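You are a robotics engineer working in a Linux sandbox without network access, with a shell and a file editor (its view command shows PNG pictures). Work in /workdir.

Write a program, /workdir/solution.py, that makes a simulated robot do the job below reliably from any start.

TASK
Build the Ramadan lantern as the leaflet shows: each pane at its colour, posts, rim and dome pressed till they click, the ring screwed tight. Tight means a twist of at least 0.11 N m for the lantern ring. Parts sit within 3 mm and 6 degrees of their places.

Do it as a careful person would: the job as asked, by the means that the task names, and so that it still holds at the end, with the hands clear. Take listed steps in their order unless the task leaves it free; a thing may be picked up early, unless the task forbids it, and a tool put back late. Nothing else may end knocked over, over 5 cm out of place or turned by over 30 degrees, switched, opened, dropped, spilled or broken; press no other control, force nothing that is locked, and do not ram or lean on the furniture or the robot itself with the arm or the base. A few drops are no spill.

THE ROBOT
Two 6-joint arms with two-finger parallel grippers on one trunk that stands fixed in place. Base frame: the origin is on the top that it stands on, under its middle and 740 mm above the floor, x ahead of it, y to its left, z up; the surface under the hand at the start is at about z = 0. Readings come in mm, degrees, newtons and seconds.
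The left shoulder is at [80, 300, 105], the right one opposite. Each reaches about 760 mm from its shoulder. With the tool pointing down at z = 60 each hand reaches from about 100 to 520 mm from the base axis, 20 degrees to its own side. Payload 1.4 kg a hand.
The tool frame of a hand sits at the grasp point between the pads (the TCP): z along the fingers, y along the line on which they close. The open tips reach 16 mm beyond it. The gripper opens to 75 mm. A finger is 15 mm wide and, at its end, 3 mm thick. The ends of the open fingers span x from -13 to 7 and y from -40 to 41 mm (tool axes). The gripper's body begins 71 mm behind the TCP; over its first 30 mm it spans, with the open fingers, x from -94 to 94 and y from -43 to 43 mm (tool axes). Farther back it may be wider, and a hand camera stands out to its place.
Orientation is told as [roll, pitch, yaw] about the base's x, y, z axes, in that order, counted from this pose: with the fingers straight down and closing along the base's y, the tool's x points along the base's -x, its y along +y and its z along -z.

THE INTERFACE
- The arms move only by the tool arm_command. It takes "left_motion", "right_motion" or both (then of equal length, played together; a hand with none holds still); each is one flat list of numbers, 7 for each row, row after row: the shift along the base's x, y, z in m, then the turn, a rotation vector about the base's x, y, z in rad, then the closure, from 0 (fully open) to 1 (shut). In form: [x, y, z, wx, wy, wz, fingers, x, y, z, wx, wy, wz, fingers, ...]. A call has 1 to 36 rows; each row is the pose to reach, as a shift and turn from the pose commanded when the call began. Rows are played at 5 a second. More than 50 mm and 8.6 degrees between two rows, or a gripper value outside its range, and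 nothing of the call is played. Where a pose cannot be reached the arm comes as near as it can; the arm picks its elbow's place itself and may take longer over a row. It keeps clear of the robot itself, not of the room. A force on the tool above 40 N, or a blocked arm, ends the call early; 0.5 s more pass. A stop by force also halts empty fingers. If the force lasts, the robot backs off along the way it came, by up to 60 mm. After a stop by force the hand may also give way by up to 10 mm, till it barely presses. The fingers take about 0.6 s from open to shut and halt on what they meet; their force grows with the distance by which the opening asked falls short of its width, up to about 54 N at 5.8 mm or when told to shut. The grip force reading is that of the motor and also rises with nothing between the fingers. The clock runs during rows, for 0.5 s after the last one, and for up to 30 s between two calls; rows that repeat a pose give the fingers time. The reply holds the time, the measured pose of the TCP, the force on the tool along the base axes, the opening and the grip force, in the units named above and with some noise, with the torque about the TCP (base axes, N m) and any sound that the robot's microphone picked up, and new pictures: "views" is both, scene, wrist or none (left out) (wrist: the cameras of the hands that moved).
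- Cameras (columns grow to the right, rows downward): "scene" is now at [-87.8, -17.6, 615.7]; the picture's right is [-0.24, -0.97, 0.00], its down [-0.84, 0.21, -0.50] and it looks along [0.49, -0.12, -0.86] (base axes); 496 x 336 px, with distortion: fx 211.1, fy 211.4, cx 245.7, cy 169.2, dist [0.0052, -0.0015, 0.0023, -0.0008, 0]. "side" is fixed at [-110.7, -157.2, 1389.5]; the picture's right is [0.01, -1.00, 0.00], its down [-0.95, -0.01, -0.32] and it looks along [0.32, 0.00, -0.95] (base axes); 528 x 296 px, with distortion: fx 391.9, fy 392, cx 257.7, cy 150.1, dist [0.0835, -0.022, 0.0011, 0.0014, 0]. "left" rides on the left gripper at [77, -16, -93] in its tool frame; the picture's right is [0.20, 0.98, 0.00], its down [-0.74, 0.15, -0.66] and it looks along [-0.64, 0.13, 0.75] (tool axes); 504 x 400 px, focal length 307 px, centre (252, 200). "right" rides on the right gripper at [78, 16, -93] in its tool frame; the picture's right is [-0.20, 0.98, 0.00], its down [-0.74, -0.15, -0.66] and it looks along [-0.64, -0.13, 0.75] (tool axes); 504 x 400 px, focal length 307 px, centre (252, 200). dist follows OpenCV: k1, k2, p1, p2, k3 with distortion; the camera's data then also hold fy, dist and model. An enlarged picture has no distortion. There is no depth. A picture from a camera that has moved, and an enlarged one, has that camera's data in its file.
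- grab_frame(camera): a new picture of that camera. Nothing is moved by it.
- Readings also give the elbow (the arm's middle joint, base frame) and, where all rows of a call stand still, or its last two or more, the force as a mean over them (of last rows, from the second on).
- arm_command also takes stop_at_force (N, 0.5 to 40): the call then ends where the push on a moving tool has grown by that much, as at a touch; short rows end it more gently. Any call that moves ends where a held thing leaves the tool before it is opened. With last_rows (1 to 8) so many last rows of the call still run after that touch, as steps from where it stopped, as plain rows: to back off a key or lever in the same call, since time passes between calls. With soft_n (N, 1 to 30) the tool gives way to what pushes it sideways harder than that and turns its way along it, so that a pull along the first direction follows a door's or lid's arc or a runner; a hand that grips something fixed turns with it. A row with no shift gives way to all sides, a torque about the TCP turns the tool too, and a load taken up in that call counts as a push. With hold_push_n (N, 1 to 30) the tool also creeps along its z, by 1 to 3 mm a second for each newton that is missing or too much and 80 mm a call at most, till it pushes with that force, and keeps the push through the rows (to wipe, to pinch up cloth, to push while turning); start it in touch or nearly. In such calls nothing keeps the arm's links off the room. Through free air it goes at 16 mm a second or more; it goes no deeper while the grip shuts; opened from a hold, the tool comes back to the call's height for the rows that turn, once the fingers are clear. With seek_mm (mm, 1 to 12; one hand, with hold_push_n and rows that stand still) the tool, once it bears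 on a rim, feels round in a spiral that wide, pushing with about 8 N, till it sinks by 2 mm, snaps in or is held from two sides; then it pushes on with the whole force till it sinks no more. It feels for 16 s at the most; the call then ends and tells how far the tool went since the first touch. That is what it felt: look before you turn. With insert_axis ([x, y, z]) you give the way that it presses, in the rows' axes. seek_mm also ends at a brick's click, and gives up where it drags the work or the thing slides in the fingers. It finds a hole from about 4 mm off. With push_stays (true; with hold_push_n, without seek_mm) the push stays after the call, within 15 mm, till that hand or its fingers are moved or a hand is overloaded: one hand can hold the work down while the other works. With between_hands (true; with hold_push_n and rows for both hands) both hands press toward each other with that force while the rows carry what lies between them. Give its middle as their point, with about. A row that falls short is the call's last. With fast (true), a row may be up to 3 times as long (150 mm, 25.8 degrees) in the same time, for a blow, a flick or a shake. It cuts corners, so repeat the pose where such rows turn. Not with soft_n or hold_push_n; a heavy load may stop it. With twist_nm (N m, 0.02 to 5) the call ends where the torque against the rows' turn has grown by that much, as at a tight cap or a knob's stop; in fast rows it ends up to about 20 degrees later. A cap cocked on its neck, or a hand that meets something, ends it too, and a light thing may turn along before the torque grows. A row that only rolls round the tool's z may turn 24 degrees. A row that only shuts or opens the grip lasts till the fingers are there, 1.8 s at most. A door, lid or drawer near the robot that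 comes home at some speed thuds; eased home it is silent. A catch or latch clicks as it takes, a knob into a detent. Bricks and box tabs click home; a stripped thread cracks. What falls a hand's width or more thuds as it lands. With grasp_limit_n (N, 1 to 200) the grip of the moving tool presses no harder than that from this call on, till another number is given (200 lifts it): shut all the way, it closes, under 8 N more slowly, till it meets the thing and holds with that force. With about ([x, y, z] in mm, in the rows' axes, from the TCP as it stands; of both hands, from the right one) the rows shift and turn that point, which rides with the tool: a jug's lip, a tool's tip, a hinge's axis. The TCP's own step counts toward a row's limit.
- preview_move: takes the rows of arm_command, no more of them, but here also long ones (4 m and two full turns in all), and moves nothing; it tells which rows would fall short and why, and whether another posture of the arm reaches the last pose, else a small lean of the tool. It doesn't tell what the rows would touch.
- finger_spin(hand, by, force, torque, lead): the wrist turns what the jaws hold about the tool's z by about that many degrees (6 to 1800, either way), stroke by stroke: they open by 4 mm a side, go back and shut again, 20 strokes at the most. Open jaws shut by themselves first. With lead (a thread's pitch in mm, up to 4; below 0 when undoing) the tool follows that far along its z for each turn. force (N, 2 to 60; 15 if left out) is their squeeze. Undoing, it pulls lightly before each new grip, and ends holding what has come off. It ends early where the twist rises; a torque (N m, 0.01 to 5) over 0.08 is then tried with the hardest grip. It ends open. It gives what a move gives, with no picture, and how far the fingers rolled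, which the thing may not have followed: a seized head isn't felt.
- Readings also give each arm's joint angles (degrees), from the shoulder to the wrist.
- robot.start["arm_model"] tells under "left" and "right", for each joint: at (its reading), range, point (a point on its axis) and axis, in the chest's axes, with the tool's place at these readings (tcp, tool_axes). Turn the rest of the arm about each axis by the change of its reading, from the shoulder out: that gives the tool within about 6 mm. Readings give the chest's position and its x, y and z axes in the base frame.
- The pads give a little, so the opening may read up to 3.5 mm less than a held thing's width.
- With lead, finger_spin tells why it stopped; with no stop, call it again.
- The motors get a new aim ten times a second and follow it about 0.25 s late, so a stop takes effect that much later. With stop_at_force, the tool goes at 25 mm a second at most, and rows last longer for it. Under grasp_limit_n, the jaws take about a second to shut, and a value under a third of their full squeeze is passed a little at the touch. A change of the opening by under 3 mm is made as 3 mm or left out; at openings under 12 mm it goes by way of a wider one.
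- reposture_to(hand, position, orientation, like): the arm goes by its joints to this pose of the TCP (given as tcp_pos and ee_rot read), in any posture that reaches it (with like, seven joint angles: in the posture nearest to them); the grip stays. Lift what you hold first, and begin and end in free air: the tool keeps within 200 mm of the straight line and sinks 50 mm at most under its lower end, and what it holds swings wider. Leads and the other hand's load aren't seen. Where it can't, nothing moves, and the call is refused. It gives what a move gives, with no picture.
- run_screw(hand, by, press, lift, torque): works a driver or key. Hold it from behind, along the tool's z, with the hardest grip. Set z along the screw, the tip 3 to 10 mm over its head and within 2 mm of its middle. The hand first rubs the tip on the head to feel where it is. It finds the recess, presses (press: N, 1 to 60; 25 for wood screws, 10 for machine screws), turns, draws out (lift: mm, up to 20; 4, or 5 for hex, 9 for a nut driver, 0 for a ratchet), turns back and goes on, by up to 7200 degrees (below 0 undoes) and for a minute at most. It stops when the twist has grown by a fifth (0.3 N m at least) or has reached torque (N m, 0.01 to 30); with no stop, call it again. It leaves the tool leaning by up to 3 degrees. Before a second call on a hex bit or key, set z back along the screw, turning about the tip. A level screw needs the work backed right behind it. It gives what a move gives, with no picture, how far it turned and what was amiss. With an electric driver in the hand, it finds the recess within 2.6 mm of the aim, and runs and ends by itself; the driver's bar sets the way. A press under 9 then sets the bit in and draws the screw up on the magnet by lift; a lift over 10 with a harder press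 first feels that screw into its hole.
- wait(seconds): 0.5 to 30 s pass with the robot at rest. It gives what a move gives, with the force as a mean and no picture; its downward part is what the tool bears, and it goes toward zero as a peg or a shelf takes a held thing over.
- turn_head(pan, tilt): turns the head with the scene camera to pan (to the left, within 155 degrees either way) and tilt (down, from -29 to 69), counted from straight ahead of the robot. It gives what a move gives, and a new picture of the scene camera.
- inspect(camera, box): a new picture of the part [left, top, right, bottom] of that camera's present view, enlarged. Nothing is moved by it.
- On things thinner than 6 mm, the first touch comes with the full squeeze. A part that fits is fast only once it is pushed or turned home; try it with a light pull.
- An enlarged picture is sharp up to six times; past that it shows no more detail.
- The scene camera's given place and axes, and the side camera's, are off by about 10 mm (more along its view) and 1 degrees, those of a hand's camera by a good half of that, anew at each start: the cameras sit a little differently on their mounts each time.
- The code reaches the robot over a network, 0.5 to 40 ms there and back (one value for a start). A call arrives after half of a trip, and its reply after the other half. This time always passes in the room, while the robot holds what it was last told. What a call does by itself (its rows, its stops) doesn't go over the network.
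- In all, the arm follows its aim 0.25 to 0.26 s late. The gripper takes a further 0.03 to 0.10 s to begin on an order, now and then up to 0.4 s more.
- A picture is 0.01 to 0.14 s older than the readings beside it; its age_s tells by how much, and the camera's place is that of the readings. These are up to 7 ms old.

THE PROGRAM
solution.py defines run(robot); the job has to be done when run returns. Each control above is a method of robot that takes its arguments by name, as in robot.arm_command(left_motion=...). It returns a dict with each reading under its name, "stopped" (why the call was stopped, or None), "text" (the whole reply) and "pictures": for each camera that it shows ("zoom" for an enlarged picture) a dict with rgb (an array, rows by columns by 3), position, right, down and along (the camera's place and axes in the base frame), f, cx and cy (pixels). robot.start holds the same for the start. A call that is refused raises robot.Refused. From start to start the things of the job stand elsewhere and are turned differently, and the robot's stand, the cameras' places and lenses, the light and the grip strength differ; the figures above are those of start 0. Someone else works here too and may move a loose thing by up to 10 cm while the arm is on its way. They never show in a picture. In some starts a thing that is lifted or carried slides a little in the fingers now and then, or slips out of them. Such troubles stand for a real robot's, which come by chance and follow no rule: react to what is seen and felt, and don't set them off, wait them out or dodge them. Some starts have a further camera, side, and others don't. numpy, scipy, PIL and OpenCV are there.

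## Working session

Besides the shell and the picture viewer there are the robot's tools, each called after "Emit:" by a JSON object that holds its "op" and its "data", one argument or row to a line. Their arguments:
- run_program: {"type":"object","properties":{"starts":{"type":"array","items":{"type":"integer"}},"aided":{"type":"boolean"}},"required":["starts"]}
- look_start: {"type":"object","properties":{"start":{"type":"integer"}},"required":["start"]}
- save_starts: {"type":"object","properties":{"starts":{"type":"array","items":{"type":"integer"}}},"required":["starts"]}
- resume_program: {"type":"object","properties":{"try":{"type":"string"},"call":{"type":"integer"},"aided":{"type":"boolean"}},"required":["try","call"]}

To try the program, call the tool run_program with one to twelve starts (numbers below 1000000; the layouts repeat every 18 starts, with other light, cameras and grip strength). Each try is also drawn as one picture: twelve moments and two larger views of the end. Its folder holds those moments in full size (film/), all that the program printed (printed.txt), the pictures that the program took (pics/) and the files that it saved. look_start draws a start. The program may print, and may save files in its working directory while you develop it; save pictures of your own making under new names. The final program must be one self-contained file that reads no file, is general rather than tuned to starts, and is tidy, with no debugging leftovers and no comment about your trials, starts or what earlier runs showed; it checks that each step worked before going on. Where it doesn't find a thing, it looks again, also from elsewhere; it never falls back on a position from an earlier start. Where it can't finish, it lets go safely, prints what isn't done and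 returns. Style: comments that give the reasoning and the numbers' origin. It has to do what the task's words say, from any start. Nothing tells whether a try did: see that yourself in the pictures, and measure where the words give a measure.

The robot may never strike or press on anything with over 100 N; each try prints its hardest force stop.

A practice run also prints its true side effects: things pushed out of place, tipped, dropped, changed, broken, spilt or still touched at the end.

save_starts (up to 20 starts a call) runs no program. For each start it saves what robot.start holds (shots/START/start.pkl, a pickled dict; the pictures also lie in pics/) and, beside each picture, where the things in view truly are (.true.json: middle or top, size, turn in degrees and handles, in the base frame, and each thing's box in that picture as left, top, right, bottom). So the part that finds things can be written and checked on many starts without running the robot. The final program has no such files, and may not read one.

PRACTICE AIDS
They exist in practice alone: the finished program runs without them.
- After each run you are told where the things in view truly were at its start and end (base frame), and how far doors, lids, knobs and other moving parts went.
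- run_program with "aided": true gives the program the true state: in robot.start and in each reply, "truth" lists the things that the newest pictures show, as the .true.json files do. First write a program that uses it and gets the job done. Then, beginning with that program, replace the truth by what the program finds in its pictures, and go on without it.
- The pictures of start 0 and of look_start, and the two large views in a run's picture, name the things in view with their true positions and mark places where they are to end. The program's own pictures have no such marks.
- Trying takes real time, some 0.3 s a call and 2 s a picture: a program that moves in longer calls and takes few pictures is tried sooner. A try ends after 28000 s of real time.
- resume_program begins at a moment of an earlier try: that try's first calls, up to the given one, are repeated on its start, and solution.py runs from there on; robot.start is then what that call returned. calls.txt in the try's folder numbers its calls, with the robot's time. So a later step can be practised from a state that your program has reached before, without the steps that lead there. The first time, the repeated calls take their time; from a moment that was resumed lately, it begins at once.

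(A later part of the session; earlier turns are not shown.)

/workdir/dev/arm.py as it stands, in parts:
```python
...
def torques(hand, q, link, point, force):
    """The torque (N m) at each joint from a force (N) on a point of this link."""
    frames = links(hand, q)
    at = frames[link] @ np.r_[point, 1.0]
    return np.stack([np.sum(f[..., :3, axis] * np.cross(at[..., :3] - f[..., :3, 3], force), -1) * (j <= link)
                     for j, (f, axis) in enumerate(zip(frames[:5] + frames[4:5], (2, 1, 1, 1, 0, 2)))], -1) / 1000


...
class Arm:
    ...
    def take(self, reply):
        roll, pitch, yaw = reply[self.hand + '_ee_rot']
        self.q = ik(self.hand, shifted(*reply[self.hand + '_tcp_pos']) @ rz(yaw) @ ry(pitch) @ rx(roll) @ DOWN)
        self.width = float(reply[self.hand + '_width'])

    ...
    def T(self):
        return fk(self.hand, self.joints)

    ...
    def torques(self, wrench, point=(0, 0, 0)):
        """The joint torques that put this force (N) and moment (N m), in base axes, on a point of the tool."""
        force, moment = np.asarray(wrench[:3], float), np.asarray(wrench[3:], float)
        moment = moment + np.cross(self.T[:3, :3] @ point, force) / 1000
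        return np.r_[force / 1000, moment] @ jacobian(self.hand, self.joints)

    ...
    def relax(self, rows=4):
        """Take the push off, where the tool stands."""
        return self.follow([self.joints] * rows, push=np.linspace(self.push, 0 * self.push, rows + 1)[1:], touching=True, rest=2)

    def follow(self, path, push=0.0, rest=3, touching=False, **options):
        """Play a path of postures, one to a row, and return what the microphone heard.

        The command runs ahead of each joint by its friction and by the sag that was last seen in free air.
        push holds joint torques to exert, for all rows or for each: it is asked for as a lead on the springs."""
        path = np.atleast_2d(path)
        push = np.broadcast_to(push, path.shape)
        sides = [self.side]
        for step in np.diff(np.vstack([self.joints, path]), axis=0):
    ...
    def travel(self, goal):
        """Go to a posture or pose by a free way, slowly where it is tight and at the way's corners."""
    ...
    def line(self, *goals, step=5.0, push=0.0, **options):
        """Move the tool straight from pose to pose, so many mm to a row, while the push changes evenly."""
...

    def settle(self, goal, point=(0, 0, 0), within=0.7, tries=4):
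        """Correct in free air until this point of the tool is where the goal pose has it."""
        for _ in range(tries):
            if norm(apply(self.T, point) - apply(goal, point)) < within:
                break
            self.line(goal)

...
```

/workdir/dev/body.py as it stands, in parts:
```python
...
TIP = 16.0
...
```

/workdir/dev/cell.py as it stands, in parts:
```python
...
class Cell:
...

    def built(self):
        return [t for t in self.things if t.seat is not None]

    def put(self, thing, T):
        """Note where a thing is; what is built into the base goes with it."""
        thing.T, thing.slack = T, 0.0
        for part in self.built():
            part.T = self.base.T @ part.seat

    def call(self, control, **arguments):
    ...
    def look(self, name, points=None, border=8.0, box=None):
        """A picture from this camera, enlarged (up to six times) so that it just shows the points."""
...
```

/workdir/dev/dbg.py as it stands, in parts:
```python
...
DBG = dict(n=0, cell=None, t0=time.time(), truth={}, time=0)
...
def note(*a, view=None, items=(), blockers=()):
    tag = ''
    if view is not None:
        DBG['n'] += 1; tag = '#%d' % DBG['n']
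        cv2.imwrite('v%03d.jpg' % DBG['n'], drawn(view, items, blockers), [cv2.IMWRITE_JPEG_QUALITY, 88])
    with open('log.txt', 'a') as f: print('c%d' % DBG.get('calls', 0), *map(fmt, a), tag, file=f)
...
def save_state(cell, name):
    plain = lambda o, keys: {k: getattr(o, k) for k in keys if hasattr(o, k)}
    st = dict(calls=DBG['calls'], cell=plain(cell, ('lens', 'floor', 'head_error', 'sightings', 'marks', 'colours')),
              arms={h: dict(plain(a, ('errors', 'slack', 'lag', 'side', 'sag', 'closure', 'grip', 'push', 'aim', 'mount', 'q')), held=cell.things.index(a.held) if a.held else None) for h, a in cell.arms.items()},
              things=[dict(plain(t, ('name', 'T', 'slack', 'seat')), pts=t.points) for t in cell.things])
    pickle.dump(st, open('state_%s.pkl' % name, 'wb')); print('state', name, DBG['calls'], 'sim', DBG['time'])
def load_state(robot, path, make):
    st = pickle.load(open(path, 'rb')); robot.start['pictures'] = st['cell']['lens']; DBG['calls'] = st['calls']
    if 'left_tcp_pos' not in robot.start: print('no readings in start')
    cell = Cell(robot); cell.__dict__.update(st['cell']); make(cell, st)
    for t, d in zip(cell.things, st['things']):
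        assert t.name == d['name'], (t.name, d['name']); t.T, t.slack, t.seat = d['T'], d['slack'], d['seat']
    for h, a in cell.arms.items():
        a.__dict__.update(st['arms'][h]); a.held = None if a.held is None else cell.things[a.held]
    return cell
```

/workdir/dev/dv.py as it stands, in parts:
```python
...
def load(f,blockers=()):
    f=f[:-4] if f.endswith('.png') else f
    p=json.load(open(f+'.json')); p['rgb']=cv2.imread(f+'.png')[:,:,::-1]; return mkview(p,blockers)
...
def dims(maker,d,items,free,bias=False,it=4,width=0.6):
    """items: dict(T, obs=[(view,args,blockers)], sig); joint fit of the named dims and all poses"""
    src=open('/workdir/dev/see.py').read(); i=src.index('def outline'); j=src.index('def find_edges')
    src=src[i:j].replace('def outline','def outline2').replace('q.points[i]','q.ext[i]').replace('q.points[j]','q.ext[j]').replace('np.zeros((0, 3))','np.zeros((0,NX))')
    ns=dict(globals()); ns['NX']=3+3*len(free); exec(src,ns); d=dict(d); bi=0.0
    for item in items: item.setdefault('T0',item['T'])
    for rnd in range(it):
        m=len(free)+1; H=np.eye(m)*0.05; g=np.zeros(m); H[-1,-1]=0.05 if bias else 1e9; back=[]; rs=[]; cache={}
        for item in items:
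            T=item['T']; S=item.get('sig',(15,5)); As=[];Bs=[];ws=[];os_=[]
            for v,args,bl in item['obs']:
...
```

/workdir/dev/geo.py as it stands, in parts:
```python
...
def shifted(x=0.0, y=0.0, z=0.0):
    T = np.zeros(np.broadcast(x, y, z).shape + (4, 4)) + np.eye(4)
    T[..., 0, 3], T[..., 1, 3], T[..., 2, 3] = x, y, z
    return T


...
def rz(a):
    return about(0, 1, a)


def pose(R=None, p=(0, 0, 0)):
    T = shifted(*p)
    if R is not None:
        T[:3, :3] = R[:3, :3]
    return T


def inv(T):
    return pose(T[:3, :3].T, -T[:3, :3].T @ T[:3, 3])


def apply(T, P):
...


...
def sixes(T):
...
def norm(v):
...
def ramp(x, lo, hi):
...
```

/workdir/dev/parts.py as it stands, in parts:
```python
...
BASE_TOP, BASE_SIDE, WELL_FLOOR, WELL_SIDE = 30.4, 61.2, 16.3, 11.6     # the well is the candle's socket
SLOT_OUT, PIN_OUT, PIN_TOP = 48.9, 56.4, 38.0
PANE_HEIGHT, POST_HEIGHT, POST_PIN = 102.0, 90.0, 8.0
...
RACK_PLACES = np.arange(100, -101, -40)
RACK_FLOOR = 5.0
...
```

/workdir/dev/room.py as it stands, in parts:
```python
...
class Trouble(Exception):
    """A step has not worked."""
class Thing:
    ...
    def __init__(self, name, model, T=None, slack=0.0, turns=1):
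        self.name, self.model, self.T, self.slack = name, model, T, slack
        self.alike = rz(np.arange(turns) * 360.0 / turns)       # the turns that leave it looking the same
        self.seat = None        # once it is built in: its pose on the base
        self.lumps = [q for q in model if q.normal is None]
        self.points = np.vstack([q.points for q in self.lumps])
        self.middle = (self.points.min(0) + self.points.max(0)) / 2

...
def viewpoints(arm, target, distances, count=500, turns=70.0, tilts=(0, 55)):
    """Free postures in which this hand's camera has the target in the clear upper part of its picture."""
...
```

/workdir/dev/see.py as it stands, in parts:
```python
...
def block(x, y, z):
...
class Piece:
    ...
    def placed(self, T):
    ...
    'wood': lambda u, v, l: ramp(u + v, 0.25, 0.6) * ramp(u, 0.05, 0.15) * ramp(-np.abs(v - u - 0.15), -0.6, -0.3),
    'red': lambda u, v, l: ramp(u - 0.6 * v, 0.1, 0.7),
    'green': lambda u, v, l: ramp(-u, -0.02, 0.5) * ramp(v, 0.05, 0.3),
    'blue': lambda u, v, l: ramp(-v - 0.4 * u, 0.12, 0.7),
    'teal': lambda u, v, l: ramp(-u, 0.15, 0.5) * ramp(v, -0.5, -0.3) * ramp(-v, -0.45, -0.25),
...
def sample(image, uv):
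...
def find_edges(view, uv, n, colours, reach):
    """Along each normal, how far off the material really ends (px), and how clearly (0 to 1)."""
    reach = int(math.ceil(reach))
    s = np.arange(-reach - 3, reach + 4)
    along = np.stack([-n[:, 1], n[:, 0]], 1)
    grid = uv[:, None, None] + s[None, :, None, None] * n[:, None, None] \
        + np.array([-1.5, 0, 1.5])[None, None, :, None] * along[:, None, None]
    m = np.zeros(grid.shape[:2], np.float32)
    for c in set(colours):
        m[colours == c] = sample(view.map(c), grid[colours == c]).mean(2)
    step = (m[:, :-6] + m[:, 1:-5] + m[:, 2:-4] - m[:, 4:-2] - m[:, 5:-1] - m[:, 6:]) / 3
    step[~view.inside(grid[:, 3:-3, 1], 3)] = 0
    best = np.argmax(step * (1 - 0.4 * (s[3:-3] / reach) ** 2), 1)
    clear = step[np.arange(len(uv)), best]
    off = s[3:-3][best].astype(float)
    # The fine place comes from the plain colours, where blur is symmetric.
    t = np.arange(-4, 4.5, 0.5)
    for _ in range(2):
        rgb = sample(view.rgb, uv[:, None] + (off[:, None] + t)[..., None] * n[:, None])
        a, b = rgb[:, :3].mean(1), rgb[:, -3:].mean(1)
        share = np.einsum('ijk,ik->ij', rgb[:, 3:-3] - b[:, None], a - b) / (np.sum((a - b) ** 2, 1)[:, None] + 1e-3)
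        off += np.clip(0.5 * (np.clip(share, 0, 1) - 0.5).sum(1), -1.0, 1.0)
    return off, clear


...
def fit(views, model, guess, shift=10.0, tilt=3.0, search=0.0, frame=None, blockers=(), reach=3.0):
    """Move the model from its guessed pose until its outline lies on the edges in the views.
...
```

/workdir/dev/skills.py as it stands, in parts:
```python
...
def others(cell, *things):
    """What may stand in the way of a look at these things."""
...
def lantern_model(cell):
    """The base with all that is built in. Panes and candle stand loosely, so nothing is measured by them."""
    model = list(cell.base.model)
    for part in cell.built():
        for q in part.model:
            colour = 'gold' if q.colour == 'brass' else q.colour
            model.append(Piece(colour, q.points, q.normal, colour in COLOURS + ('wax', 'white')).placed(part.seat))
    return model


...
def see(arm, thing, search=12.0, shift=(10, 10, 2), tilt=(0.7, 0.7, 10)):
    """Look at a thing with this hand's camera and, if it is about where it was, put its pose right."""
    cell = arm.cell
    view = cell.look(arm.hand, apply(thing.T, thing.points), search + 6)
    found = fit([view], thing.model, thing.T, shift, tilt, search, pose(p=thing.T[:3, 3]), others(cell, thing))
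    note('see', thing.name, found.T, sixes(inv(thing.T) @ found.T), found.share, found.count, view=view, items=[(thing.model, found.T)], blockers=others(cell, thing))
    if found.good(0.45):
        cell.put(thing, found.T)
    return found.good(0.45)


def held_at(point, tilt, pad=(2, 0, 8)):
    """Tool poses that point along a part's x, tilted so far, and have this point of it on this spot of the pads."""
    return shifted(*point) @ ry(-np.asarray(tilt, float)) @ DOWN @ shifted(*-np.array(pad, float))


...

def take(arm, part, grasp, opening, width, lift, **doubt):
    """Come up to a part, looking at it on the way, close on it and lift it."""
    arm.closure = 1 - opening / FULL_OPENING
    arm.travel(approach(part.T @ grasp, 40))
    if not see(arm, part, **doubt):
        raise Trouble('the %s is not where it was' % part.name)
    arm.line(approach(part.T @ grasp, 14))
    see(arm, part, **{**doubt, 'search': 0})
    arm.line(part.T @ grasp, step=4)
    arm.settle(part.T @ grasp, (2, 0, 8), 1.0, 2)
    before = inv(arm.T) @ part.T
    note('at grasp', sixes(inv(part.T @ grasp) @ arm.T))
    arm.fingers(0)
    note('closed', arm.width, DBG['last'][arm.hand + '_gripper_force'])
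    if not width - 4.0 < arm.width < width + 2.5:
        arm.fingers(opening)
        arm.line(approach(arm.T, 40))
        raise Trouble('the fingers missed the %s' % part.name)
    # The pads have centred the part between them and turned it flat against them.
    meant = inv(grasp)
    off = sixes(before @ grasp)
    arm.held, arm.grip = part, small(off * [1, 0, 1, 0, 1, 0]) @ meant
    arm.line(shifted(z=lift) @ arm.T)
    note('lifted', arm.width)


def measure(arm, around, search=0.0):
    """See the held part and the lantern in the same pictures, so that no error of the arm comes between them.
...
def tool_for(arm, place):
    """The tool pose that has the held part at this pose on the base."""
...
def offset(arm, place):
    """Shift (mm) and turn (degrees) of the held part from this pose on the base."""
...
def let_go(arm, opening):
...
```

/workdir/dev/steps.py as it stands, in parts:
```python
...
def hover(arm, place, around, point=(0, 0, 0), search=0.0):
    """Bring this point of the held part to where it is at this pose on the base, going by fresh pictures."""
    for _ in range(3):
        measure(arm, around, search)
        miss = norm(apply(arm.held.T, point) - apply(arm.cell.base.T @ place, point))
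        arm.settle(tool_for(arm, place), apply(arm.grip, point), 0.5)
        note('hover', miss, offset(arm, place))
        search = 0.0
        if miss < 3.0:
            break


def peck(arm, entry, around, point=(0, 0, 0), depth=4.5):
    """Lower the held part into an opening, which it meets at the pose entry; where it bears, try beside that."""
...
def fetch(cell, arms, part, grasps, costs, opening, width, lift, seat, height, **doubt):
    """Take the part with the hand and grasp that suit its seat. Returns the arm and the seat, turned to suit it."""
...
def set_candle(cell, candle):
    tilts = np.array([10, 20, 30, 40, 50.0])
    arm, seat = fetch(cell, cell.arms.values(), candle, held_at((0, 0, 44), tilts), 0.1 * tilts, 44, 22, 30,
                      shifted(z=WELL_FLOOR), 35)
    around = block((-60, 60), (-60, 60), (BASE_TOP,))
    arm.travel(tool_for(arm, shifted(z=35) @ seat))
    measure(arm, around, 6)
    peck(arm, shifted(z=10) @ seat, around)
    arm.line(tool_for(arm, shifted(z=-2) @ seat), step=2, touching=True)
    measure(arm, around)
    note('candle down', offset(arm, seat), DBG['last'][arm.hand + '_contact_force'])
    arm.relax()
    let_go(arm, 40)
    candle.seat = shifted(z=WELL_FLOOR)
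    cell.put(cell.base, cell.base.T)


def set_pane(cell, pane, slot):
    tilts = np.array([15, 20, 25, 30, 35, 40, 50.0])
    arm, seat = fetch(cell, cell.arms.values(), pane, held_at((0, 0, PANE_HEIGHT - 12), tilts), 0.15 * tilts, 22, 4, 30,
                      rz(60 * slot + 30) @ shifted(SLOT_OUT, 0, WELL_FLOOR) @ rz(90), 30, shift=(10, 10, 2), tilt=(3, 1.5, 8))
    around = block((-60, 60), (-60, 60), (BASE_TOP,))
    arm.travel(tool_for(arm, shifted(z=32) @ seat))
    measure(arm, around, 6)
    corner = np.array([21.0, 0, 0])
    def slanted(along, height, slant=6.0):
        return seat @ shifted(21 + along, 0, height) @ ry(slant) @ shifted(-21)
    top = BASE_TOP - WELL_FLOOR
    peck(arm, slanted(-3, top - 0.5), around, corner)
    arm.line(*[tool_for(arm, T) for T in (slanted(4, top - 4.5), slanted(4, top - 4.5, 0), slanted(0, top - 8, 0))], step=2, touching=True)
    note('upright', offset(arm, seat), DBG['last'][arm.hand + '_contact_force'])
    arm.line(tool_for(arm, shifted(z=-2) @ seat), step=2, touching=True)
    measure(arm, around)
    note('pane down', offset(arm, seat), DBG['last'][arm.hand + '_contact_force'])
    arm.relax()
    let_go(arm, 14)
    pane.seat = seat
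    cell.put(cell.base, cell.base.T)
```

Emit:
{"op": "resume_program", "data": {
  "try": "022_start12",
  "call": 94,
  "aided": true
}}

```text
start 12: the program ran to its end; ended at 419 s after 39 calls; force stops 0; side effects: none; picture: runs/023_start12/film.png
truly, at the start (base frame, mm): lantern base middle [335.0, -110.0, 19.0], turned -87.0 degrees; lantern candle middle [337.0, 400.0, 29.0], turned -149.0 degrees; red pane middle [461.0, 346.0, 56.0], turned 10.0 degrees; green pane middle [475.0, 268.0, 56.0], turned 10.0 degrees; blue pane middle [488.0, 189.0, 56.0], turned 10.0 degrees; red pane middle [468.0, 307.0, 56.0], turned 10.0 degrees; green pane middle [481.0, 228.0, 56.0], turned 10.0 degrees; blue pane middle [495.0, 149.0, 56.0], turned 10.0 degrees; lantern crown middle [174.0, -211.0, 6.0], turned -109.0 degrees; lantern post middle [452.0, 92.0, 54.0], turned -92.0 degrees; lantern post middle [451.0, 52.0, 54.0], turned -92.0 degrees; lantern post middle [449.0, 12.0, 54.0], turned -92.0 degrees; lantern post middle [448.0, -28.0, 54.0], turned -92.0 degrees; lantern post middle [447.0, -68.0, 54.0], turned -92.0 degrees; lantern post middle [445.0, -108.0, 54.0], turned -92.0 degrees; lantern rim middle [295.0, 138.0, 8.0], turned 111.0 degrees
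truly, at the end (base frame, mm): lantern base middle [231.0, -13.0, 19.0], turned -67.0 degrees; lantern candle middle [231.0, -12.0, 45.0], turned 126.0 degrees; red pane middle [461.0, 346.0, 56.0], turned 10.0 degrees; green pane middle [475.0, 268.0, 56.0], turned 10.0 degrees; blue pane middle [488.0, 189.0, 56.0], turned 10.0 degrees; red pane middle [468.0, 307.0, 56.0], turned 10.0 degrees; green pane middle [481.0, 228.0, 56.0], turned 10.0 degrees; blue pane middle [495.0, 149.0, 56.0], turned 10.0 degrees; lantern crown middle [174.0, -211.0, 6.0], turned -109.0 degrees; lantern post middle [452.0, 92.0, 54.0], turned -92.0 degrees; lantern post middle [451.0, 52.0, 54.0], turned -92.0 degrees; lantern post middle [449.0, 12.0, 54.0], turned -92.0 degrees; lantern post middle [448.0, -28.0, 54.0], turned -92.0 degrees; lantern post middle [447.0, -68.0, 54.0], turned -92.0 degrees; lantern post middle [445.0, -108.0, 54.0], turned -92.0 degrees; lantern rim middle [295.0, 138.0, 8.0], turned 111.0 degrees
state candle 131 sim 414.2
take:1140 < fetch:1256 < set_pane:1279 < main:1392 Trouble('the blue pane is not where it was')
real 217 sim 419 calls 133 arm 75 pics 8
```

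```bash
cd /workdir; grep -v '^c[0-9]*    #' runs/023_start12/log.txt | tail -n +16
```

```text
c120 held [ 0.65 0.17 -0.02 0.17 -0.23 0.01] 0.88 43 scene 0.92 227 rel [-0.23 0.16 29.8 -0.23 -0.5 -0.22] 
c124 hover 0.57 [ 0.71 0.32 0.1 0.08 -0.13 0.04] 
c125 peck (0, 0) 2.81 [ 0.79 -0.12 -2.43 -0.24 -0.33 -0.15] [-1.3, -2.0, 0.6] 
c127 lantern [-0.28 -0.83 -0.08 -0.05 0.07 -0.01] 0.82 151 
c128 held [ 0.39 0.13 -0.05 0.09 -0.21 0.01] 0.81 30 scene 0.92 221 rel [ 0.41 0.34 21.75 0.04 -0.77 -0.12] 
c128 candle down [ 0.41 0.34 5.45 0.04 -0.77 -0.12] [-1.1, 1.4, 3.0] 
c131 grasp blue pane 43.73 left [ -4.84 0. 96.67 180. 50. 180. ] 
c133 see blue pane [492.29 158.08 5.02 2.97 -0.3 13.01] [-1.1 9.41 0.02 2.97 -0.23 3.02] 0.34 45 #13
```

View /workdir/runs/023_start12/v013.jpg

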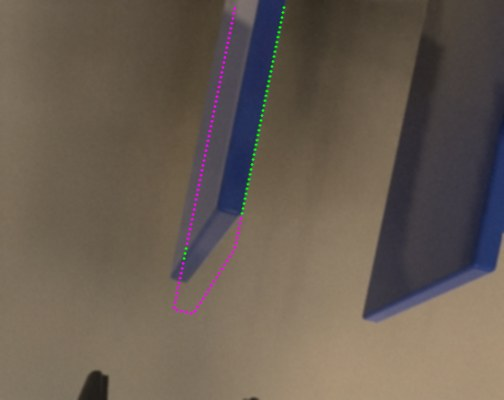

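```bash
cd /workdir; ls runs/023_start12/pics | tail -4; cat > tmp/b.py <<'E'
exec(open('/workdir/dev/dv.py').read())
f=sorted(glob.glob('/workdir/runs/023_start12/pics/*zoom*.png'))[-1]; v=load(f); print(f,v.grey)
for y,xs in ((100,range(190,290,6)),(200,range(370,500,10))):
    print(y); print(np.array([v.uvl[y,x] for x in xs],float).T)
E
python3 tmp/b.py
```

```text
158_zoom.json
158_zoom.png
164_zoom.json
164_zoom.png
/workdir/runs/023_start12/pics/164_zoom.png [0.04 0.05 4.9 ]
100
[[ 0.12  0.1   0.09  0.03  0.03  0.02  0.02  0.02 -0.05 -0.25 -0.28 -0.27 -0.23  0.09  0.08  0.1   0.1 ]
 [ 0.22  0.21  0.19 -0.11 -0.14 -0.16 -0.17 -0.16 -0.36 -0.62 -0.6  -0.62 -0.61  0.13  0.18  0.18  0.18]
 [-0.81 -0.78 -0.78 -0.71 -0.67 -0.7  -0.71 -0.71 -0.87 -1.06 -1.05 -1.08 -1.07 -0.71 -0.74 -0.78 -0.79]]
200
[[ 0.09  0.09  0.03  0.02  0.03  0.03  0.03  0.02  0.01  0.    0.   -0.06 -0.3 ]
 [ 0.16  0.15 -0.22 -0.23 -0.21 -0.13 -0.14 -0.18 -0.18 -0.18 -0.24 -0.38 -0.63]
 [-0.39 -0.38 -1.12 -1.15 -1.11 -0.89 -0.9  -0.91 -0.91 -0.91 -0.98 -1.19 -1.03]]
```

```bash
cd /workdir; python3 - <<'E'
p='dev/see.py'; s=open(p).read()
s=s.replace("ramp(u - 0.6 * v, 0.1, 0.7)","ramp(u - 0.6 * v, 0.04, 0.55)").replace("ramp(-u, -0.02, 0.5) * ramp(v, 0.05, 0.3)","ramp(-u, -0.04, 0.35) * ramp(v, 0.0, 0.2)").replace("ramp(-v - 0.4 * u, 0.12, 0.7)","ramp(-v - 0.4 * u, -0.03, 0.5)")
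s=s.replace('''    step = (m[:, :-6] + m[:, 1:-5] + m[:, 2:-4] - m[:, 4:-2] - m[:, 5:-1] - m[:, 6:]) / 3
''','''
    def sides(a):
        return (a[:, :-6] + a[:, 1:-5] + a[:, 2:-4]) / 3, (a[:, 4:-2] + a[:, 5:-1] + a[:, 6:]) / 3

    # Before a ground of its own colour, a part shows only by a change of shade; that counts for less.
    inner, outer = sides(m)
    shade = np.linalg.norm(np.subtract(*sides(np.log(sample(view.rgb, grid).mean(2) + 3.0))), axis=2)
    step = np.maximum(inner - outer, 0.3 * np.minimum(inner, outer) * ramp(shade, 0.05, 0.45))
''')
open(p,'w').write(s)

p='dev/room.py'; s=open(p).read()
s=s.replace("        self.seat = None        # once it is built in: its pose on the base\n","        self.holder = self.seat = None      # the rack or the base that it stands in, and its pose there\n")
open(p,'w').write(s)

p='dev/cell.py'; s=open(p).read()
s=s.replace('''    def built(self):
        return [t for t in self.things if t.seat is not None]

    def put(self, thing, T):
        """Note where a thing is; what is built into the base goes with it."""
        thing.T, thing.slack = T, 0.0
        for part in self.built():
            part.T = self.base.T @ part.seat
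''','''    def parts_in(self, holder):
        return [t for t in self.things if t.holder is holder]

    def put(self, thing, T):
        """Note where a thing is; what stands in it goes with it."""
        thing.T, thing.slack = T, 0.0
        for part in self.parts_in(thing):
            part.T = T @ part.seat

    def set_in(self, part, holder, seat):
        part.holder, part.seat, part.T = holder, seat, holder.T @ seat

    def whole(self, thing):
        """The model of a thing with all that stands in it."""
        return thing.model + [q.placed(part.seat) for part in self.parts_in(thing) for q in part.model]
''')
open(p,'w').write(s)

p='dev/skills.py'; s=open(p).read()
s=s.replace('cell.built()','cell.parts_in(cell.base)')
s=s.replace('''    view = cell.look(arm.hand, apply(thing.T, thing.points), search + 6)
    found = fit([view], thing.model, thing.T, shift, tilt, search, pose(p=thing.T[:3, 3]), others(cell, thing))
    note('see', thing.name, found.T, sixes(inv(thing.T) @ found.T), found.share, found.count, view=view, items=[(thing.model, found.T)], blockers=others(cell, thing))
''','''    model, blockers = cell.whole(thing), others(cell, thing, *cell.parts_in(thing))
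    view = cell.look(arm.hand, apply(thing.T, np.vstack([q.points for q in model])), search + 6)
    found = fit([view], model, thing.T, shift, tilt, search, pose(p=thing.T[:3, 3]), blockers)
    note('see', thing.name, found.T, sixes(inv(thing.T) @ found.T), found.share, found.count, view=view, items=[(model, found.T)], blockers=blockers)
''')
s=s.replace('''def held_at(''','''def look_over(arm, thing, distances, **doubt):
    """Go to the nearest posture that shows the whole thing from above and aslant, and put its pose right."""
    target = apply(thing.T, thing.middle)
    choices = viewpoints(arm, target, distances, turns=45, tilts=(0, 35))
    if not len(choices):
        raise Trouble('the %s arm cannot look at the %s' % (arm.hand, thing.name))
    arm.travel(choices[np.argmin(np.linalg.norm(choices - arm.joints, axis=1))])
    return see(arm, thing, **doubt)


def held_at(''')
s=s.replace("    arm.held, arm.grip = part, small","    part.holder = None\n    arm.held, arm.grip = part, small")
open(p,'w').write(s)

p='dev/steps.py'; s=open(p).read()
s=s.replace('''    candle.seat = shifted(z=WELL_FLOOR)
    cell.put(cell.base, cell.base.T)''','''    cell.set_in(candle, cell.base, seat)''')
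s=s.replace('''    pane.seat = seat
    cell.put(cell.base, cell.base.T)''','''    cell.set_in(pane, cell.base, seat)''')
s=s.replace("0.15 * tilts, 22","0.4 * tilts, 22").replace("shift=(10, 10, 2), tilt=(3, 1.5, 8)","search=8, shift=(4, 4, 2), tilt=(2, 2, 3)")
open(p,'w').write(s)

p='dev/dbg.py'; s=open(p).read()
s=s.replace("pts=t.points)","holder=cell.things.index(t.holder) if t.holder else None)")
s=s.replace("d['T'], d['slack'], d['seat']","d['T'], d['slack'], d['seat']; h = d.get('holder', 1 if d['seat'] is not None else None); t.holder = None if h is None else cell.things[h]")
open(p,'w').write(s)
E
cat > dev/t15.py <<'E'
def main(robot):
    cell=load_state(robot,'/workdir/runs/023_start12/state_candle.pkl',make)
    for p,y in zip(cell.panes,RACK_PLACES): cell.set_in(p,cell.racks[0],shifted(0,y,RACK_FLOOR))
    for p,y in zip(cell.posts,RACK_PLACES): cell.set_in(p,cell.racks[1],shifted(0,y,RACK_FLOOR))
    for r in cell.racks: r.T[2,3]=0; cell.put(r,r.T)
    look_over(cell.left,cell.racks[0],(250,330),search=15,shift=(10,10,3),tilt=(1,1,3))
    save_state(cell,'rack')
    for slot in range(2):
        pane=[p for p in cell.panes if p.holder is not cell.base and p.name.startswith(cell.colours[slot])][-1]
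        set_pane(cell,pane,slot)
        save_state(cell,'pane%d'%slot)
E
cat > b.sh <<'E'
#!/bin/sh
cd /workdir; ./build.sh geo.py see.py body.py parts.py room.py arm.py cell.py skills.py steps.py dbg.py tcom.py $1.py
E
cat > l.sh <<'E'
#!/bin/sh
d=$(ls -d /workdir/runs/* | tail -1); echo $d; grep -v '^c[0-9]*    #' $d/log.txt | tail -n ${1:-200}
E
chmod +x b.sh l.sh; ./b.sh t15; python3 -c "
import json;t=json.load(open('/workdir/shots/12/pics/000_scene.true.json'));t=t['things'] if isinstance(t,dict) else t
print([(x['name'],x['foot_top_z']) for x in t if 'post' in x['name'] or 'pane' in x['name'] or 'cand' in x['name']][::3])"
```

```text
[('lantern candle', [0.0, 58.0]), ('blue pane', [5.0, 107.0]), ('blue pane', [5.0, 107.0]), ('lantern post', [5.0, 103.0]), ('lantern post', [5.0, 103.0])]
```

Emit:
{"op": "resume_program", "data": {
  "try": "023_start12",
  "call": 131,
  "aided": true
}}

```text
start 12: the program ran to its end; ended at 525 s after 73 calls; force stops 0; side effects: none; picture: runs/024_start12/film.png
truly, at the start (base frame, mm): lantern base middle [335.0, -110.0, 19.0], turned -87.0 degrees; lantern candle middle [337.0, 400.0, 29.0], turned -149.0 degrees; red pane middle [461.0, 346.0, 56.0], turned 10.0 degrees; green pane middle [475.0, 268.0, 56.0], turned 10.0 degrees; blue pane middle [488.0, 189.0, 56.0], turned 10.0 degrees; red pane middle [468.0, 307.0, 56.0], turned 10.0 degrees; green pane middle [481.0, 228.0, 56.0], turned 10.0 degrees; blue pane middle [495.0, 149.0, 56.0], turned 10.0 degrees; lantern crown middle [174.0, -211.0, 6.0], turned -109.0 degrees; lantern post middle [452.0, 92.0, 54.0], turned -92.0 degrees; lantern post middle [451.0, 52.0, 54.0], turned -92.0 degrees; lantern post middle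 [449.0, 12.0, 54.0], turned -92.0 degrees; lantern post middle [448.0, -28.0, 54.0], turned -92.0 degrees; lantern post middle [447.0, -68.0, 54.0], turned -92.0 degrees; lantern post middle [445.0, -108.0, 54.0], turned -92.0 degrees; lantern rim middle [295.0, 138.0, 8.0], turned 111.0 degrees
truly, at the end (base frame, mm): lantern base middle [231.0, -13.0, 19.0], turned -67.0 degrees; lantern candle middle [231.0, -12.0, 45.0], turned 126.0 degrees; red pane middle [461.0, 347.0, 56.0], turned 10.0 degrees; green pane middle [474.0, 268.0, 56.0], turned 10.0 degrees; blue pane middle [488.0, 189.0, 56.0], turned 10.0 degrees; red pane middle [277.0, 7.0, 67.0], turned -67.0 degrees; green pane middle [481.0, 228.0, 56.0], turned 10.0 degrees; blue pane middle [270.0, -42.0, 67.0], turned -127.0 degrees; lantern crown middle [174.0, -211.0, 6.0], turned -109.0 degrees; lantern post middle [452.0, 92.0, 54.0], turned -92.0 degrees; lantern post middle [451.0, 52.0, 54.0], turned -92.0 degrees; lantern post middle [449.0, 12.0, 54.0], turned -92.0 degrees; lantern post middle [448.0, -28.0, 54.0], turned -92.0 degrees; lantern post middle [447.0, -68.0, 54.0], turned -92.0 degrees; lantern post middle [445.0, -108.0, 54.0], turned -92.0 degrees; lantern rim middle [295.0, 138.0, 8.0], turned 111.0 degrees
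state rack 133 sim 418.6
state pane0 172 sim 474.0
state pane1 204 sim 524.8
real 319 sim 525 calls 204 arm 200 pics 16
```

```bash
cd /workdir; ./l.sh
```

```text
/workdir/runs/024_start12
c133 see pane rack [474.59 250.72 -5.16 0.96 0.17 9.63] [-2.86 3.43 -5.16 0.97 0.17 -0.37] 0.61 312 #1
c133 grasp blue pane 31.25 left [ -4.84 0. 96.67 180. 50. 180. ] 
c135 see blue pane [490.8 156.28 -1.08 2.78 1.01 10.1 ] [0.18 4.26 0.7 1.81 0.86 0.45] 0.72 101 #2
c137 see blue pane [490.85 156.27 -0.97 2.9 1.6 9.89] [ 0.04 -0.02 0.11 0.12 0.58 -0.24] 0.71 112 #3
c140 at grasp [1.17 0.69 0.63 0. 0.32 0.12] 
c141 closed 3.20 51.20 
c142 lifted 2.90 
c145 lantern [ 0. 0. 0. -0. 0. 0.] 0.00 0 
c146 held [-1.01 -0.2 1.07 -0.08 -0.37 0.52] 0.81 107 scene 0.96 242 rel [ 42.33 27.68 54.53 0.96 0.31 -59.41] 
c147 lantern [ 0. 0. 0. -0. 0. 0.] 0.00 0 
c148 held [ 0.06 0.03 -0.03 0.02 -0.24 0.11] 0.81 105 scene 0.96 240 rel [ 42.38 27.63 54.5 0.98 0.07 -59.31] 
c152 hover 21.66 [ 0.03 -0.95 -0.75 -0.25 0.05 0.09] 
c153 lantern [ 2.42 0.46 0.71 0.05 -0.01 0.01] 0.97 39 
c154 held [ 1.69 0.35 0.27 0.05 -0.09 -0.12] 0.86 112 scene 0.94 246 rel [ 37.79 25.85 33.41 -0.07 5.98 -60.05] 
c158 hover 3.72 [-0.84 1.36 0.56 0.06 -0.05 0.22] 
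c159 lantern [-0.55 0.65 -0.68 0.1 0.11 -0.15] 1.00 41 
c160 held [ 0.41 0.04 0.03 -0.01 -0.08 -0.08] 0.86 114 scene 0.94 239 rel [ 41.11 28.23 36.09 0.25 5.79 -59.67] 
c164 hover 1.75 [ 0.19 1.23 -0.03 -0.03 -0.02 0.16] 
c165 peck (0, 0) 2.73 [ 0.81 0.29 -2.69 0.36 -0.07 0.13] [2.2, -1.5, 1.7] 
c166 upright [ 1.6 0.85 7.77 0.27 -0.26 0.24] [-0.8, 0.0, -0.2] 
c168 lantern [ 0.75 -0.32 -0.34 0.01 -0.33 -0.14] 0.94 51 
c169 held [ 0.44 0.13 -0.07 0.1 -0.26 -0.08] 0.80 92 scene 0.93 250 rel [ 42.36 24.2 17.96 0.26 -0.36 -59.82] 
c169 pane down [ 0.23 -0.11 1.66 0.26 -0.36 0.18] [-1.1, -0.6, 0.4] 
c172 grasp red pane 39.93 left [ -1.57 0. 98.1 180. 25. 180. ] 
c174 see red pane [462.32 312.94 -0.43 2.83 0.29 9.24] [-1.7 3.47 -1.33 1.87 0.11 -0.39] 0.82 97 #14
c176 see red pane [462.53 312.88 -1.49 2.69 1.13 9.01] [ 0.2 -0.15 -1.06 -0.13 0.83 -0.27] 0.85 114 #15
c179 at grasp [-1. -1.03 0.63 0.27 -0.31 0.01] 
c180 closed 3.20 51.00 
c181 lifted 2.90 
c183 lantern [-2.73 -0.44 -0.69 -0.01 0.12 0.08] 0.98 61 
c184 held [-0.53 0.44 1.58 -0.09 -0.09 0.95] 0.77 102 scene 0.94 211 rel [ 1.27 50.02 53.2 0.02 -0.56 1.18] 
c185 lantern [-0.15 0.06 0.17 0.03 0.09 -0. ] 0.97 60 
c186 held [ 0.06 -0.01 0.11 -0.02 -0.14 0.17] 0.80 105 scene 0.94 212 rel [ 1.41 49.98 53.13 -0.03 -0.8 1.35] 
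c190 hover 21.05 [-0.45 0.23 0.41 -0.25 0.1 0.06] 
c191 lantern [-0.52 0.71 1.76 -0.34 0.23 -0.47] 0.98 90 
c192 held [-0.48 -0.02 0.55 0.21 0.14 -0.72] 0.79 111 scene 0.92 208 rel [-4.77 48.15 34.63 0.31 5.98 -0.22] 
c196 hover 2.11 [ 0.41 -0.1 -0.47 0.07 -0.01 0.1 ] 
c197 peck (0, 0) 3.24 [-0.19 0.28 -3.47 0.02 0.01 0.18] [1.2, -1.0, 3.9] 
c198 upright [ 0.6 -0.26 4.62 -0.14 0.19 0.11] [0.7, -1.3, 0.8] 
c200 lantern [-0.19 -0.33 -0.37 -0.21 -0.19 0.08] 0.82 78 
c201 held [-0.43 -0.02 0.22 0.04 -0.27 0.4 ] 0.85 80 scene 0.91 212 rel [-0.52 48.99 17.07 0.21 -0.02 0.4 ] 
c201 pane down [-0.52 0.09 0.77 0.21 -0.02 0.4 ] [0.8, -2.5, 1.9] 
```

```bash
cd /workdir
python3 - <<'E'
p='dev/arm.py'; s=open(p).read()
s=s.replace("rest=3, touching","rest=2, touching").replace("within=0.7, tries=4","within=0.8, tries=3")
open(p,'w').write(s)
p='dev/skills.py'; s=open(p).read()
s=s.replace('''    arm.line(part.T @ grasp, step=4)
    arm.settle(part.T @ grasp, (2, 0, 8), 1.0, 2)
''','''    if bear:
        arm.settle(shifted(z=9) @ part.T @ grasp, (2, 0, 16))
        arm.line(shifted(z=-bear) @ part.T @ grasp, step=3, touching=True)
    else:
        arm.settle(part.T @ grasp, (2, 0, 8), 1.5, 2)
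''').replace("def take(arm, part, grasp, opening, width, lift, **doubt)","def take(arm, part, grasp, opening, width, lift, bear=0.0, **doubt)")
open(p,'w').write(s)
p='dev/steps.py'; s=open(p).read()
s=s.replace("apply(arm.grip, point), 0.5)","apply(arm.grip, point))")
s+='''

def press(arm, seat, point, forces):
    """Press the held part straight down at this point of it, harder and harder, until it clicks."""
    for force in forces:
        there = shifted(z=-max(offset(arm, seat)[2], 0) - 1) @ arm.T
        heard = arm.line(there, step=1, push=arm.torques(np.r_[-force * Z, 0, 0, 0], apply(arm.grip, point)), touching=True)
        note('press', force, heard, offset(arm, seat), DBG['last'][arm.hand + '_contact_force'], arm.width)
        if 'click' in heard:
            break
    arm.relax()
    return 'click' in heard


def set_post(cell, post, corner):
    tilts = np.array([10, 15, 20, 25, 30, 35, 40.0])
    grasps = held_at((0, 0, POST_HEIGHT + 4 * np.tan(np.radians(tilts))), tilts, (3, 0, TIP))
    arm, seat = fetch(cell, cell.arms.values(), post, grasps, 0.4 * tilts, 9, 4.6, 30,
                      rz(60 * corner) @ shifted(PIN_OUT, 0, BASE_TOP), 15, bear=2.0, search=8, shift=(4, 4, 2), tilt=(1.5, 1.5, 0.1))
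    around = block((-60, 60), (-60, 60), (BASE_TOP,))
    outward = seat[:3, 3] * (1, 1, 0) / PIN_OUT
    arm.travel(tool_for(arm, shifted(*(14 * outward + 15 * Z)) @ seat))
    measure(arm, around, 6)
    peck(arm, shifted(z=PIN_TOP - BASE_TOP) @ seat, around)
    press(arm, seat, (0, 0, 0), (0, 5, 10, 15, 20, 25))
    measure(arm, around)
    note('post down', offset(arm, seat))
    let_go(arm, 12)
    cell.set_in(post, cell.base, seat)
'''
open(p,'w').write(s)
E
cat > dev/t15.py <<'E'
def main(robot):
    cell=load_state(robot,'/workdir/runs/024_start12/state_pane1.pkl',make)
    for slot in range(2,6):
        pane=[p for p in cell.panes if p.holder is not cell.base and p.name.startswith(cell.colours[slot])][-1]
        set_pane(cell,pane,slot)
        save_state(cell,'pane%d'%slot)
    look_over(cell.left,cell.racks[1],(250,330),search=15,shift=(10,10,3),tilt=(1,1,3))
    save_state(cell,'rack')
    set_post(cell,cell.posts[0],0)
    save_state(cell,'post0')
E
./b.sh t15
```

```text
(no output)
```

Emit:
{"op": "resume_program", "data": {
  "try": "024_start12",
  "call": 204,
  "aided": true
}}

```text
start 12: the program ran to its end; ended at 982 s after 367 calls; force stops 0; side effects: fl pane1 is still touched; picture: runs/025_start12/film.png
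truly, at the start (base frame, mm): lantern base middle [335.0, -110.0, 19.0], turned -87.0 degrees; lantern candle middle [337.0, 400.0, 29.0], turned -149.0 degrees; red pane middle [461.0, 346.0, 56.0], turned 10.0 degrees; green pane middle [475.0, 268.0, 56.0], turned 10.0 degrees; blue pane middle [488.0, 189.0, 56.0], turned 10.0 degrees; red pane middle [468.0, 307.0, 56.0], turned 10.0 degrees; green pane middle [481.0, 228.0, 56.0], turned 10.0 degrees; blue pane middle [495.0, 149.0, 56.0], turned 10.0 degrees; lantern crown middle [174.0, -211.0, 6.0], turned -109.0 degrees; lantern post middle [452.0, 92.0, 54.0], turned -92.0 degrees; lantern post middle [451.0, 52.0, 54.0], turned -92.0 degrees; lantern post middle [449.0, 12.0, 54.0], turned -92.0 degrees; lantern post middle [448.0, -28.0, 54.0], turned -92.0 degrees; lantern post middle [447.0, -68.0, 54.0], turned -92.0 degrees; lantern post middle [445.0, -108.0, 54.0], turned -92.0 degrees; lantern rim middle [295.0, 138.0, 8.0], turned 111.0 degrees
truly, at the end (base frame, mm): lantern base middle [232.0, -13.0, 19.0], turned -67.0 degrees; lantern candle middle [232.0, -13.0, 45.0], turned 127.0 degrees; red pane middle [187.0, -32.0, 67.0], turned -68.0 degrees; green pane middle [242.0, -70.0, 82.0], turned -6.0 degrees; blue pane middle [195.0, 15.0, 67.0], turned -127.0 degrees; red pane middle [277.0, 6.0, 67.0], turned -67.0 degrees; green pane middle [238.0, 35.0, 67.0], turned -8.0 degrees; blue pane middle [271.0, -42.0, 67.0], turned -127.0 degrees; lantern crown middle [174.0, -211.0, 6.0], turned -109.0 degrees; lantern post middle [452.0, 92.0, 54.0], turned -92.0 degrees; lantern post middle [451.0, 52.0, 54.0], turned -92.0 degrees; lantern post middle [449.0, 12.0, 54.0], turned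 -92.0 degrees; lantern post middle [448.0, -28.0, 54.0], turned -92.0 degrees; lantern post middle [447.0, -68.0, 54.0], turned -92.0 degrees; lantern post middle [445.0, -108.0, 54.0], turned -92.0 degrees; lantern rim middle [295.0, 138.0, 8.0], turned 111.0 degrees
state pane2 233 sim 565.4
state pane3 287 sim 630.9
state pane4 317 sim 680.5
peck:1279 < set_pane:1316 < main:1446 Trouble('the green pane finds no way into its place')
real 1546 sim 982 calls 571 arm 1201 pics 108
```

```bash
cd /workdir; ./l.sh | grep -v -e lantern -e held -e 'see ' -e lifted
```

```text
/workdir/runs/025_start12
c248 hover 25.02 [ 0.65 -0.24 -0.29 -0.11 0.1 0.01] 
c253 hover 3.10 [ 0.22 1.25 2.16 0.34 -0.02 0.05] 
c256 hover 1.73 [ 0.18 0.37 -0.09 -0.09 -0.13 0.03] 
c257 peck (0, 0) 0.67 [ 0.45 0.2 -0.53 0.07 -0.15 0.05] [0.9, 0.2, 5.4] 
c262 hover 2.94 [-0.08 0.17 -0.29 -0.03 -0.01 -0.14] 
c263 peck (0, 0) 0.62 [ 0.52 0.23 -0.31 0.55 -0.07 0.09] [0.9, -0.5, 0.2] 
c268 hover 3.17 [-0.71 -0.11 0.41 -0.14 0.18 0.24] 
c273 hover 1.53 [ 0.2 -0.12 0.43 -0.02 -0.12 -0.03] 
c274 peck (np.float64(2.2), np.float64(0.0)) 1.19 [ 1.82 0.75 -0.77 0.03 -0.14 -0.11] [0.5, 0.2, 3.5] 
c279 hover 1.24 [-0.1 0.38 0.16 0.13 0.12 -0.08] 
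c280 peck (np.float64(1.1000000000000003), np.float64(1.905255888325765)) 2.39 [-0.56 0.74 -2.52 -0.03 -0.04 -0.04] [2.3, -1.5, 5.3] 
c281 upright [ 0.4 1.08 5.98 0.39 -0.19 -0.06] [-0.2, -1.6, -0.3] 
c284 pane down [-0.76 0.48 1.33 0.21 -0.11 -0.82] [-0.6, 0.1, 3.1] 
c287 grasp red pane 41.92 left [ -1.57 0. 98.1 180. 25. 180. ] 
c293 at grasp [ 0.52 0.98 0.27 -0.17 0.52 -0.31] 
c294 closed 3.20 51.20 
c304 hover 15.92 [-0.43 -0.47 -0.78 0.04 0.15 -0.17] 
c309 hover 1.83 [-0.87 -1.16 -0.49 -0.12 0.28 -0.16] 
c310 peck (0, 0) 2.87 [-0.01 -0.54 -2.98 -0.18 0.02 0.06] [0.5, -1.5, 1.8] 
c311 upright [ 1.13 -0.24 4.35 -0.12 0.01 0.41] [0.6, -3.1, 0.4] 
c314 pane down [ 1.06 0.48 1.14 -0.48 -0.6 -0.5 ] [-0.7, -1.4, 2.2] 
c317 grasp green pane 38.28 left [ -2.27 0. 97.93 180. 30. 180. ] 
c323 at grasp [-0.71 -0.53 -0.21 0.35 0.3 0.14] 
c324 closed 3.20 51.30 
c334 hover 19.36 [-0.34 -0.24 0.2 -0.09 0.16 -0. ] 
c339 hover 2.81 [ 0.86 -0.7 -0.05 -0.23 -0.02 0.11] 
c340 peck (0, 0) -3.35 [ 0.43 -1.06 3.22 -0.8 -0.44 -0.26] [1.2, -1.5, 6.7] 
c346 hover 2.49 [-0.36 -2.67 -3.16 -0.45 0.15 0.22] 
c347 peck (0, 0) 0.46 [ 0.38 -1.95 -0.64 -0.72 -0.32 0.14] [0.1, -1.5, 5.9] 
c353 hover 3.88 [ 0.22 0.35 -3.41 0.14 -0.25 -0.02] 
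c358 hover 2.23 [-3.02 -0.2 -2.03 -1.15 -0.29 -0.4 ] 
c359 peck (np.float64(2.2), np.float64(0.0)) 0.08 [-1.42 -2.08 -0.07 -1.8 -0.54 -0.26] [-6.0, 2.9, 22.6] 
c365 hover 2.48 [-1.24 -1.44 -2.14 -1.48 -0.94 -0.27] 
c366 peck (np.float64(1.1000000000000003), np.float64(1.905255888325765)) 0.37 [ 1.24 -2.82 -0.23 -2.02 -1.22 -0.16] [-6.4, 3.6, 21.5] 
c372 hover 5.93 [ 2.73 -3.74 -2.1 -1.77 -1.37 -0.16] 
c377 hover 7.02 [ 3.09 -4.3 -2.06 -1.86 -1.4 0.08] 
c382 hover 7.51 [ 2.91 -4.85 -2.27 -1.99 -1.21 0.06] 
c383 peck (np.float64(-1.0999999999999996), np.float64(1.9052558883257653)) 0.64 [ 3.56 -3.62 -0.22 -2.24 -1.5 -0.42] [-2.4, 1.9, 20.4] 
c389 hover 10.05 [ 3.83 -5.56 -2.47 -1.83 -1.49 -0.06] 
c394 hover 8.87 [ 3.39 -4.91 -2.41 -1.82 -1.3 0.14] 
c399 hover 8.42 [ 3.56 -4.6 -2.93 -1.76 -1.37 -0. ] 
c400 peck (np.float64(-2.2), np.float64(2.6942229581241775e-16)) 1.34 [ 3.15 -4.47 -0.88 -2.33 -1.62 0.12] [-1.2, -0.1, 20.7] 
c406 hover 9.37 [ 4.5 -4.05 -2.55 -1.5 -1.72 0.17] 
c411 hover 9.14 [ 4.52 -3.91 -2.77 -1.61 -1.78 0.08] 
c416 hover 9.53 [ 4.4 -4.1 -2.66 -1.45 -1.75 -0.01] 
c417 peck (np.float64(-1.100000000000001), np.float64(-1.9052558883257646)) 1.39 [ 3.6 -4.65 -1.09 -2.05 -2.15 -0.24] [-1.1, 0.1, 19.3] 
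c423 hover 8.75 [ 4.47 -2.27 -2.63 -1.29 -1.79 0.09] 
c428 hover 8.73 [ 3.77 -2.68 -2.8 -1.32 -1.69 -0.02] 
c433 hover 8.19 [ 3.95 -2.5 -2.67 -1.36 -1.69 0.14] 
c434 peck (np.float64(1.1000000000000003), np.float64(-1.905255888325765)) 1.00 [ 4.15 -5.31 -0.62 -1.92 -2.03 0.04] [-1.3, 0.9, 19.0] 
c440 hover 6.21 [ 3.18 -2.11 -2.95 -1.16 -1.47 0.16] 
c445 hover 8.30 [ 3.44 -1.67 -2.66 -1.2 -1.54 0.18] 
c450 hover 7.75 [ 3.89 -1.58 -2.88 -1.07 -1.62 0.19] 
c451 peck (np.float64(4.0), np.float64(0.0)) 1.72 [ 5.73 -5.33 -1.05 -1.61 -1.95 0.05] [-1.5, 0.9, 20.3] 
c457 hover 8.52 [ 3.79 -2.5 -2.76 -1.37 -1.67 0.16] 
c462 hover 8.38 [ 3. -3.11 -2.76 -1.41 -1.38 0.04] 
c467 hover 7.58 [ 3.08 -3.7 -2.71 -1.51 -1.39 -0. ] 
c468 peck (np.float64(2.8284271247461903), np.float64(2.82842712474619)) 1.11 [ 6.19 -6.01 -0.57 -2.11 -1.75 -0.11] [-1.6, 0.8, 18.9] 
c474 hover 9.45 [ 4.2 -5.88 -2.89 -1.84 -1.65 -0.11] 
c479 hover 9.93 [ 4.37 -5.35 -2.95 -1.85 -1.61 0.1 ] 
c484 hover 9.94 [ 4.53 -5.26 -2.96 -1.72 -1.58 0.04] 
c485 peck (np.float64(2.4492935982947064e-16), np.float64(4.0)) 1.44 [ 7.41 -5.57 -0.62 -2.49 -2.08 -0.21] [-1.7, 0.2, 19.6] 
c491 hover 12.98 [ 7.04 -6.65 -2.9 -1.77 -2.05 0.05] 
c496 hover 12.96 [ 6.57 -7.23 -2.71 -2.01 -2.09 0.13] 
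c501 hover 12.65 [ 6.32 -7.32 -2.99 -2.01 -2.02 -0.02] 
c502 peck (np.float64(-2.82842712474619), np.float64(2.8284271247461903)) 1.93 [ 7.06 -5.52 -1.27 -2.8 -2.4 0.07] [-1.8, 1.5, 20.4] 
c508 hover 15.05 [ 8.35 -7.47 -3.11 -2.02 -2.61 0.2 ] 
c513 hover 14.64 [ 8.48 -7.56 -2.86 -1.93 -2.64 0.23] 
c518 hover 14.80 [ 9.52 -6.71 -2.84 -1.87 -2.74 0.31] 
c519 peck (np.float64(-4.0), np.float64(4.898587196589413e-16)) 1.54 [ 7.68 -3.81 -1.08 -2.19 -2.86 0.42] [0.4, -1.2, 18.0] 
c525 hover 16.61 [ 9.52 -5.71 -2.63 -1.61 -3.02 0.37] 
c530 hover 15.37 [10.04 -5.11 -2.6 -1.54 -2.97 0.38] 
c535 hover 16.04 [ 9.96 -5.54 -2.75 -1.52 -2.92 0.43] 
c536 peck (np.float64(-2.8284271247461907), np.float64(-2.82842712474619)) 1.23 [ 7.72 -5.49 -0.78 -2. -3.24 0.18] [1.3, 0.6, 19.4] 
c542 hover 15.09 [ 9.61 -3.21 -2.5 -1.06 -3. 0.45] 
c547 hover 15.31 [ 9.89 -2.64 -2.66 -0.98 -3.02 0.57] 
c552 hover 15.63 [10.13 -3.04 -2.31 -1.11 -3.13 0.5 ] 
c553 peck (np.float64(-7.347880794884119e-16), np.float64(-4.0)) 0.93 [ 8.44 -5.68 -0.72 -1.7 -3.4 0.56] [-0.8, 0.6, 18.9] 
c559 hover 13.38 [ 8.3 -1.05 -2.83 -0.7 -2.85 0.38] 
c564 hover 15.14 [ 8.4 -1.93 -2.09 -1.06 -2.89 0.38] 
c569 hover 14.85 [10.3 -1.65 -1.69 -0.66 -2.96 0.45] 
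c570 peck (np.float64(2.8284271247461894), np.float64(-2.8284271247461907)) 0.73 [ 9.42 -6.33 -0.32 -1.45 -3.32 0.51] [-0.4, 0.2, 21.5] 
```

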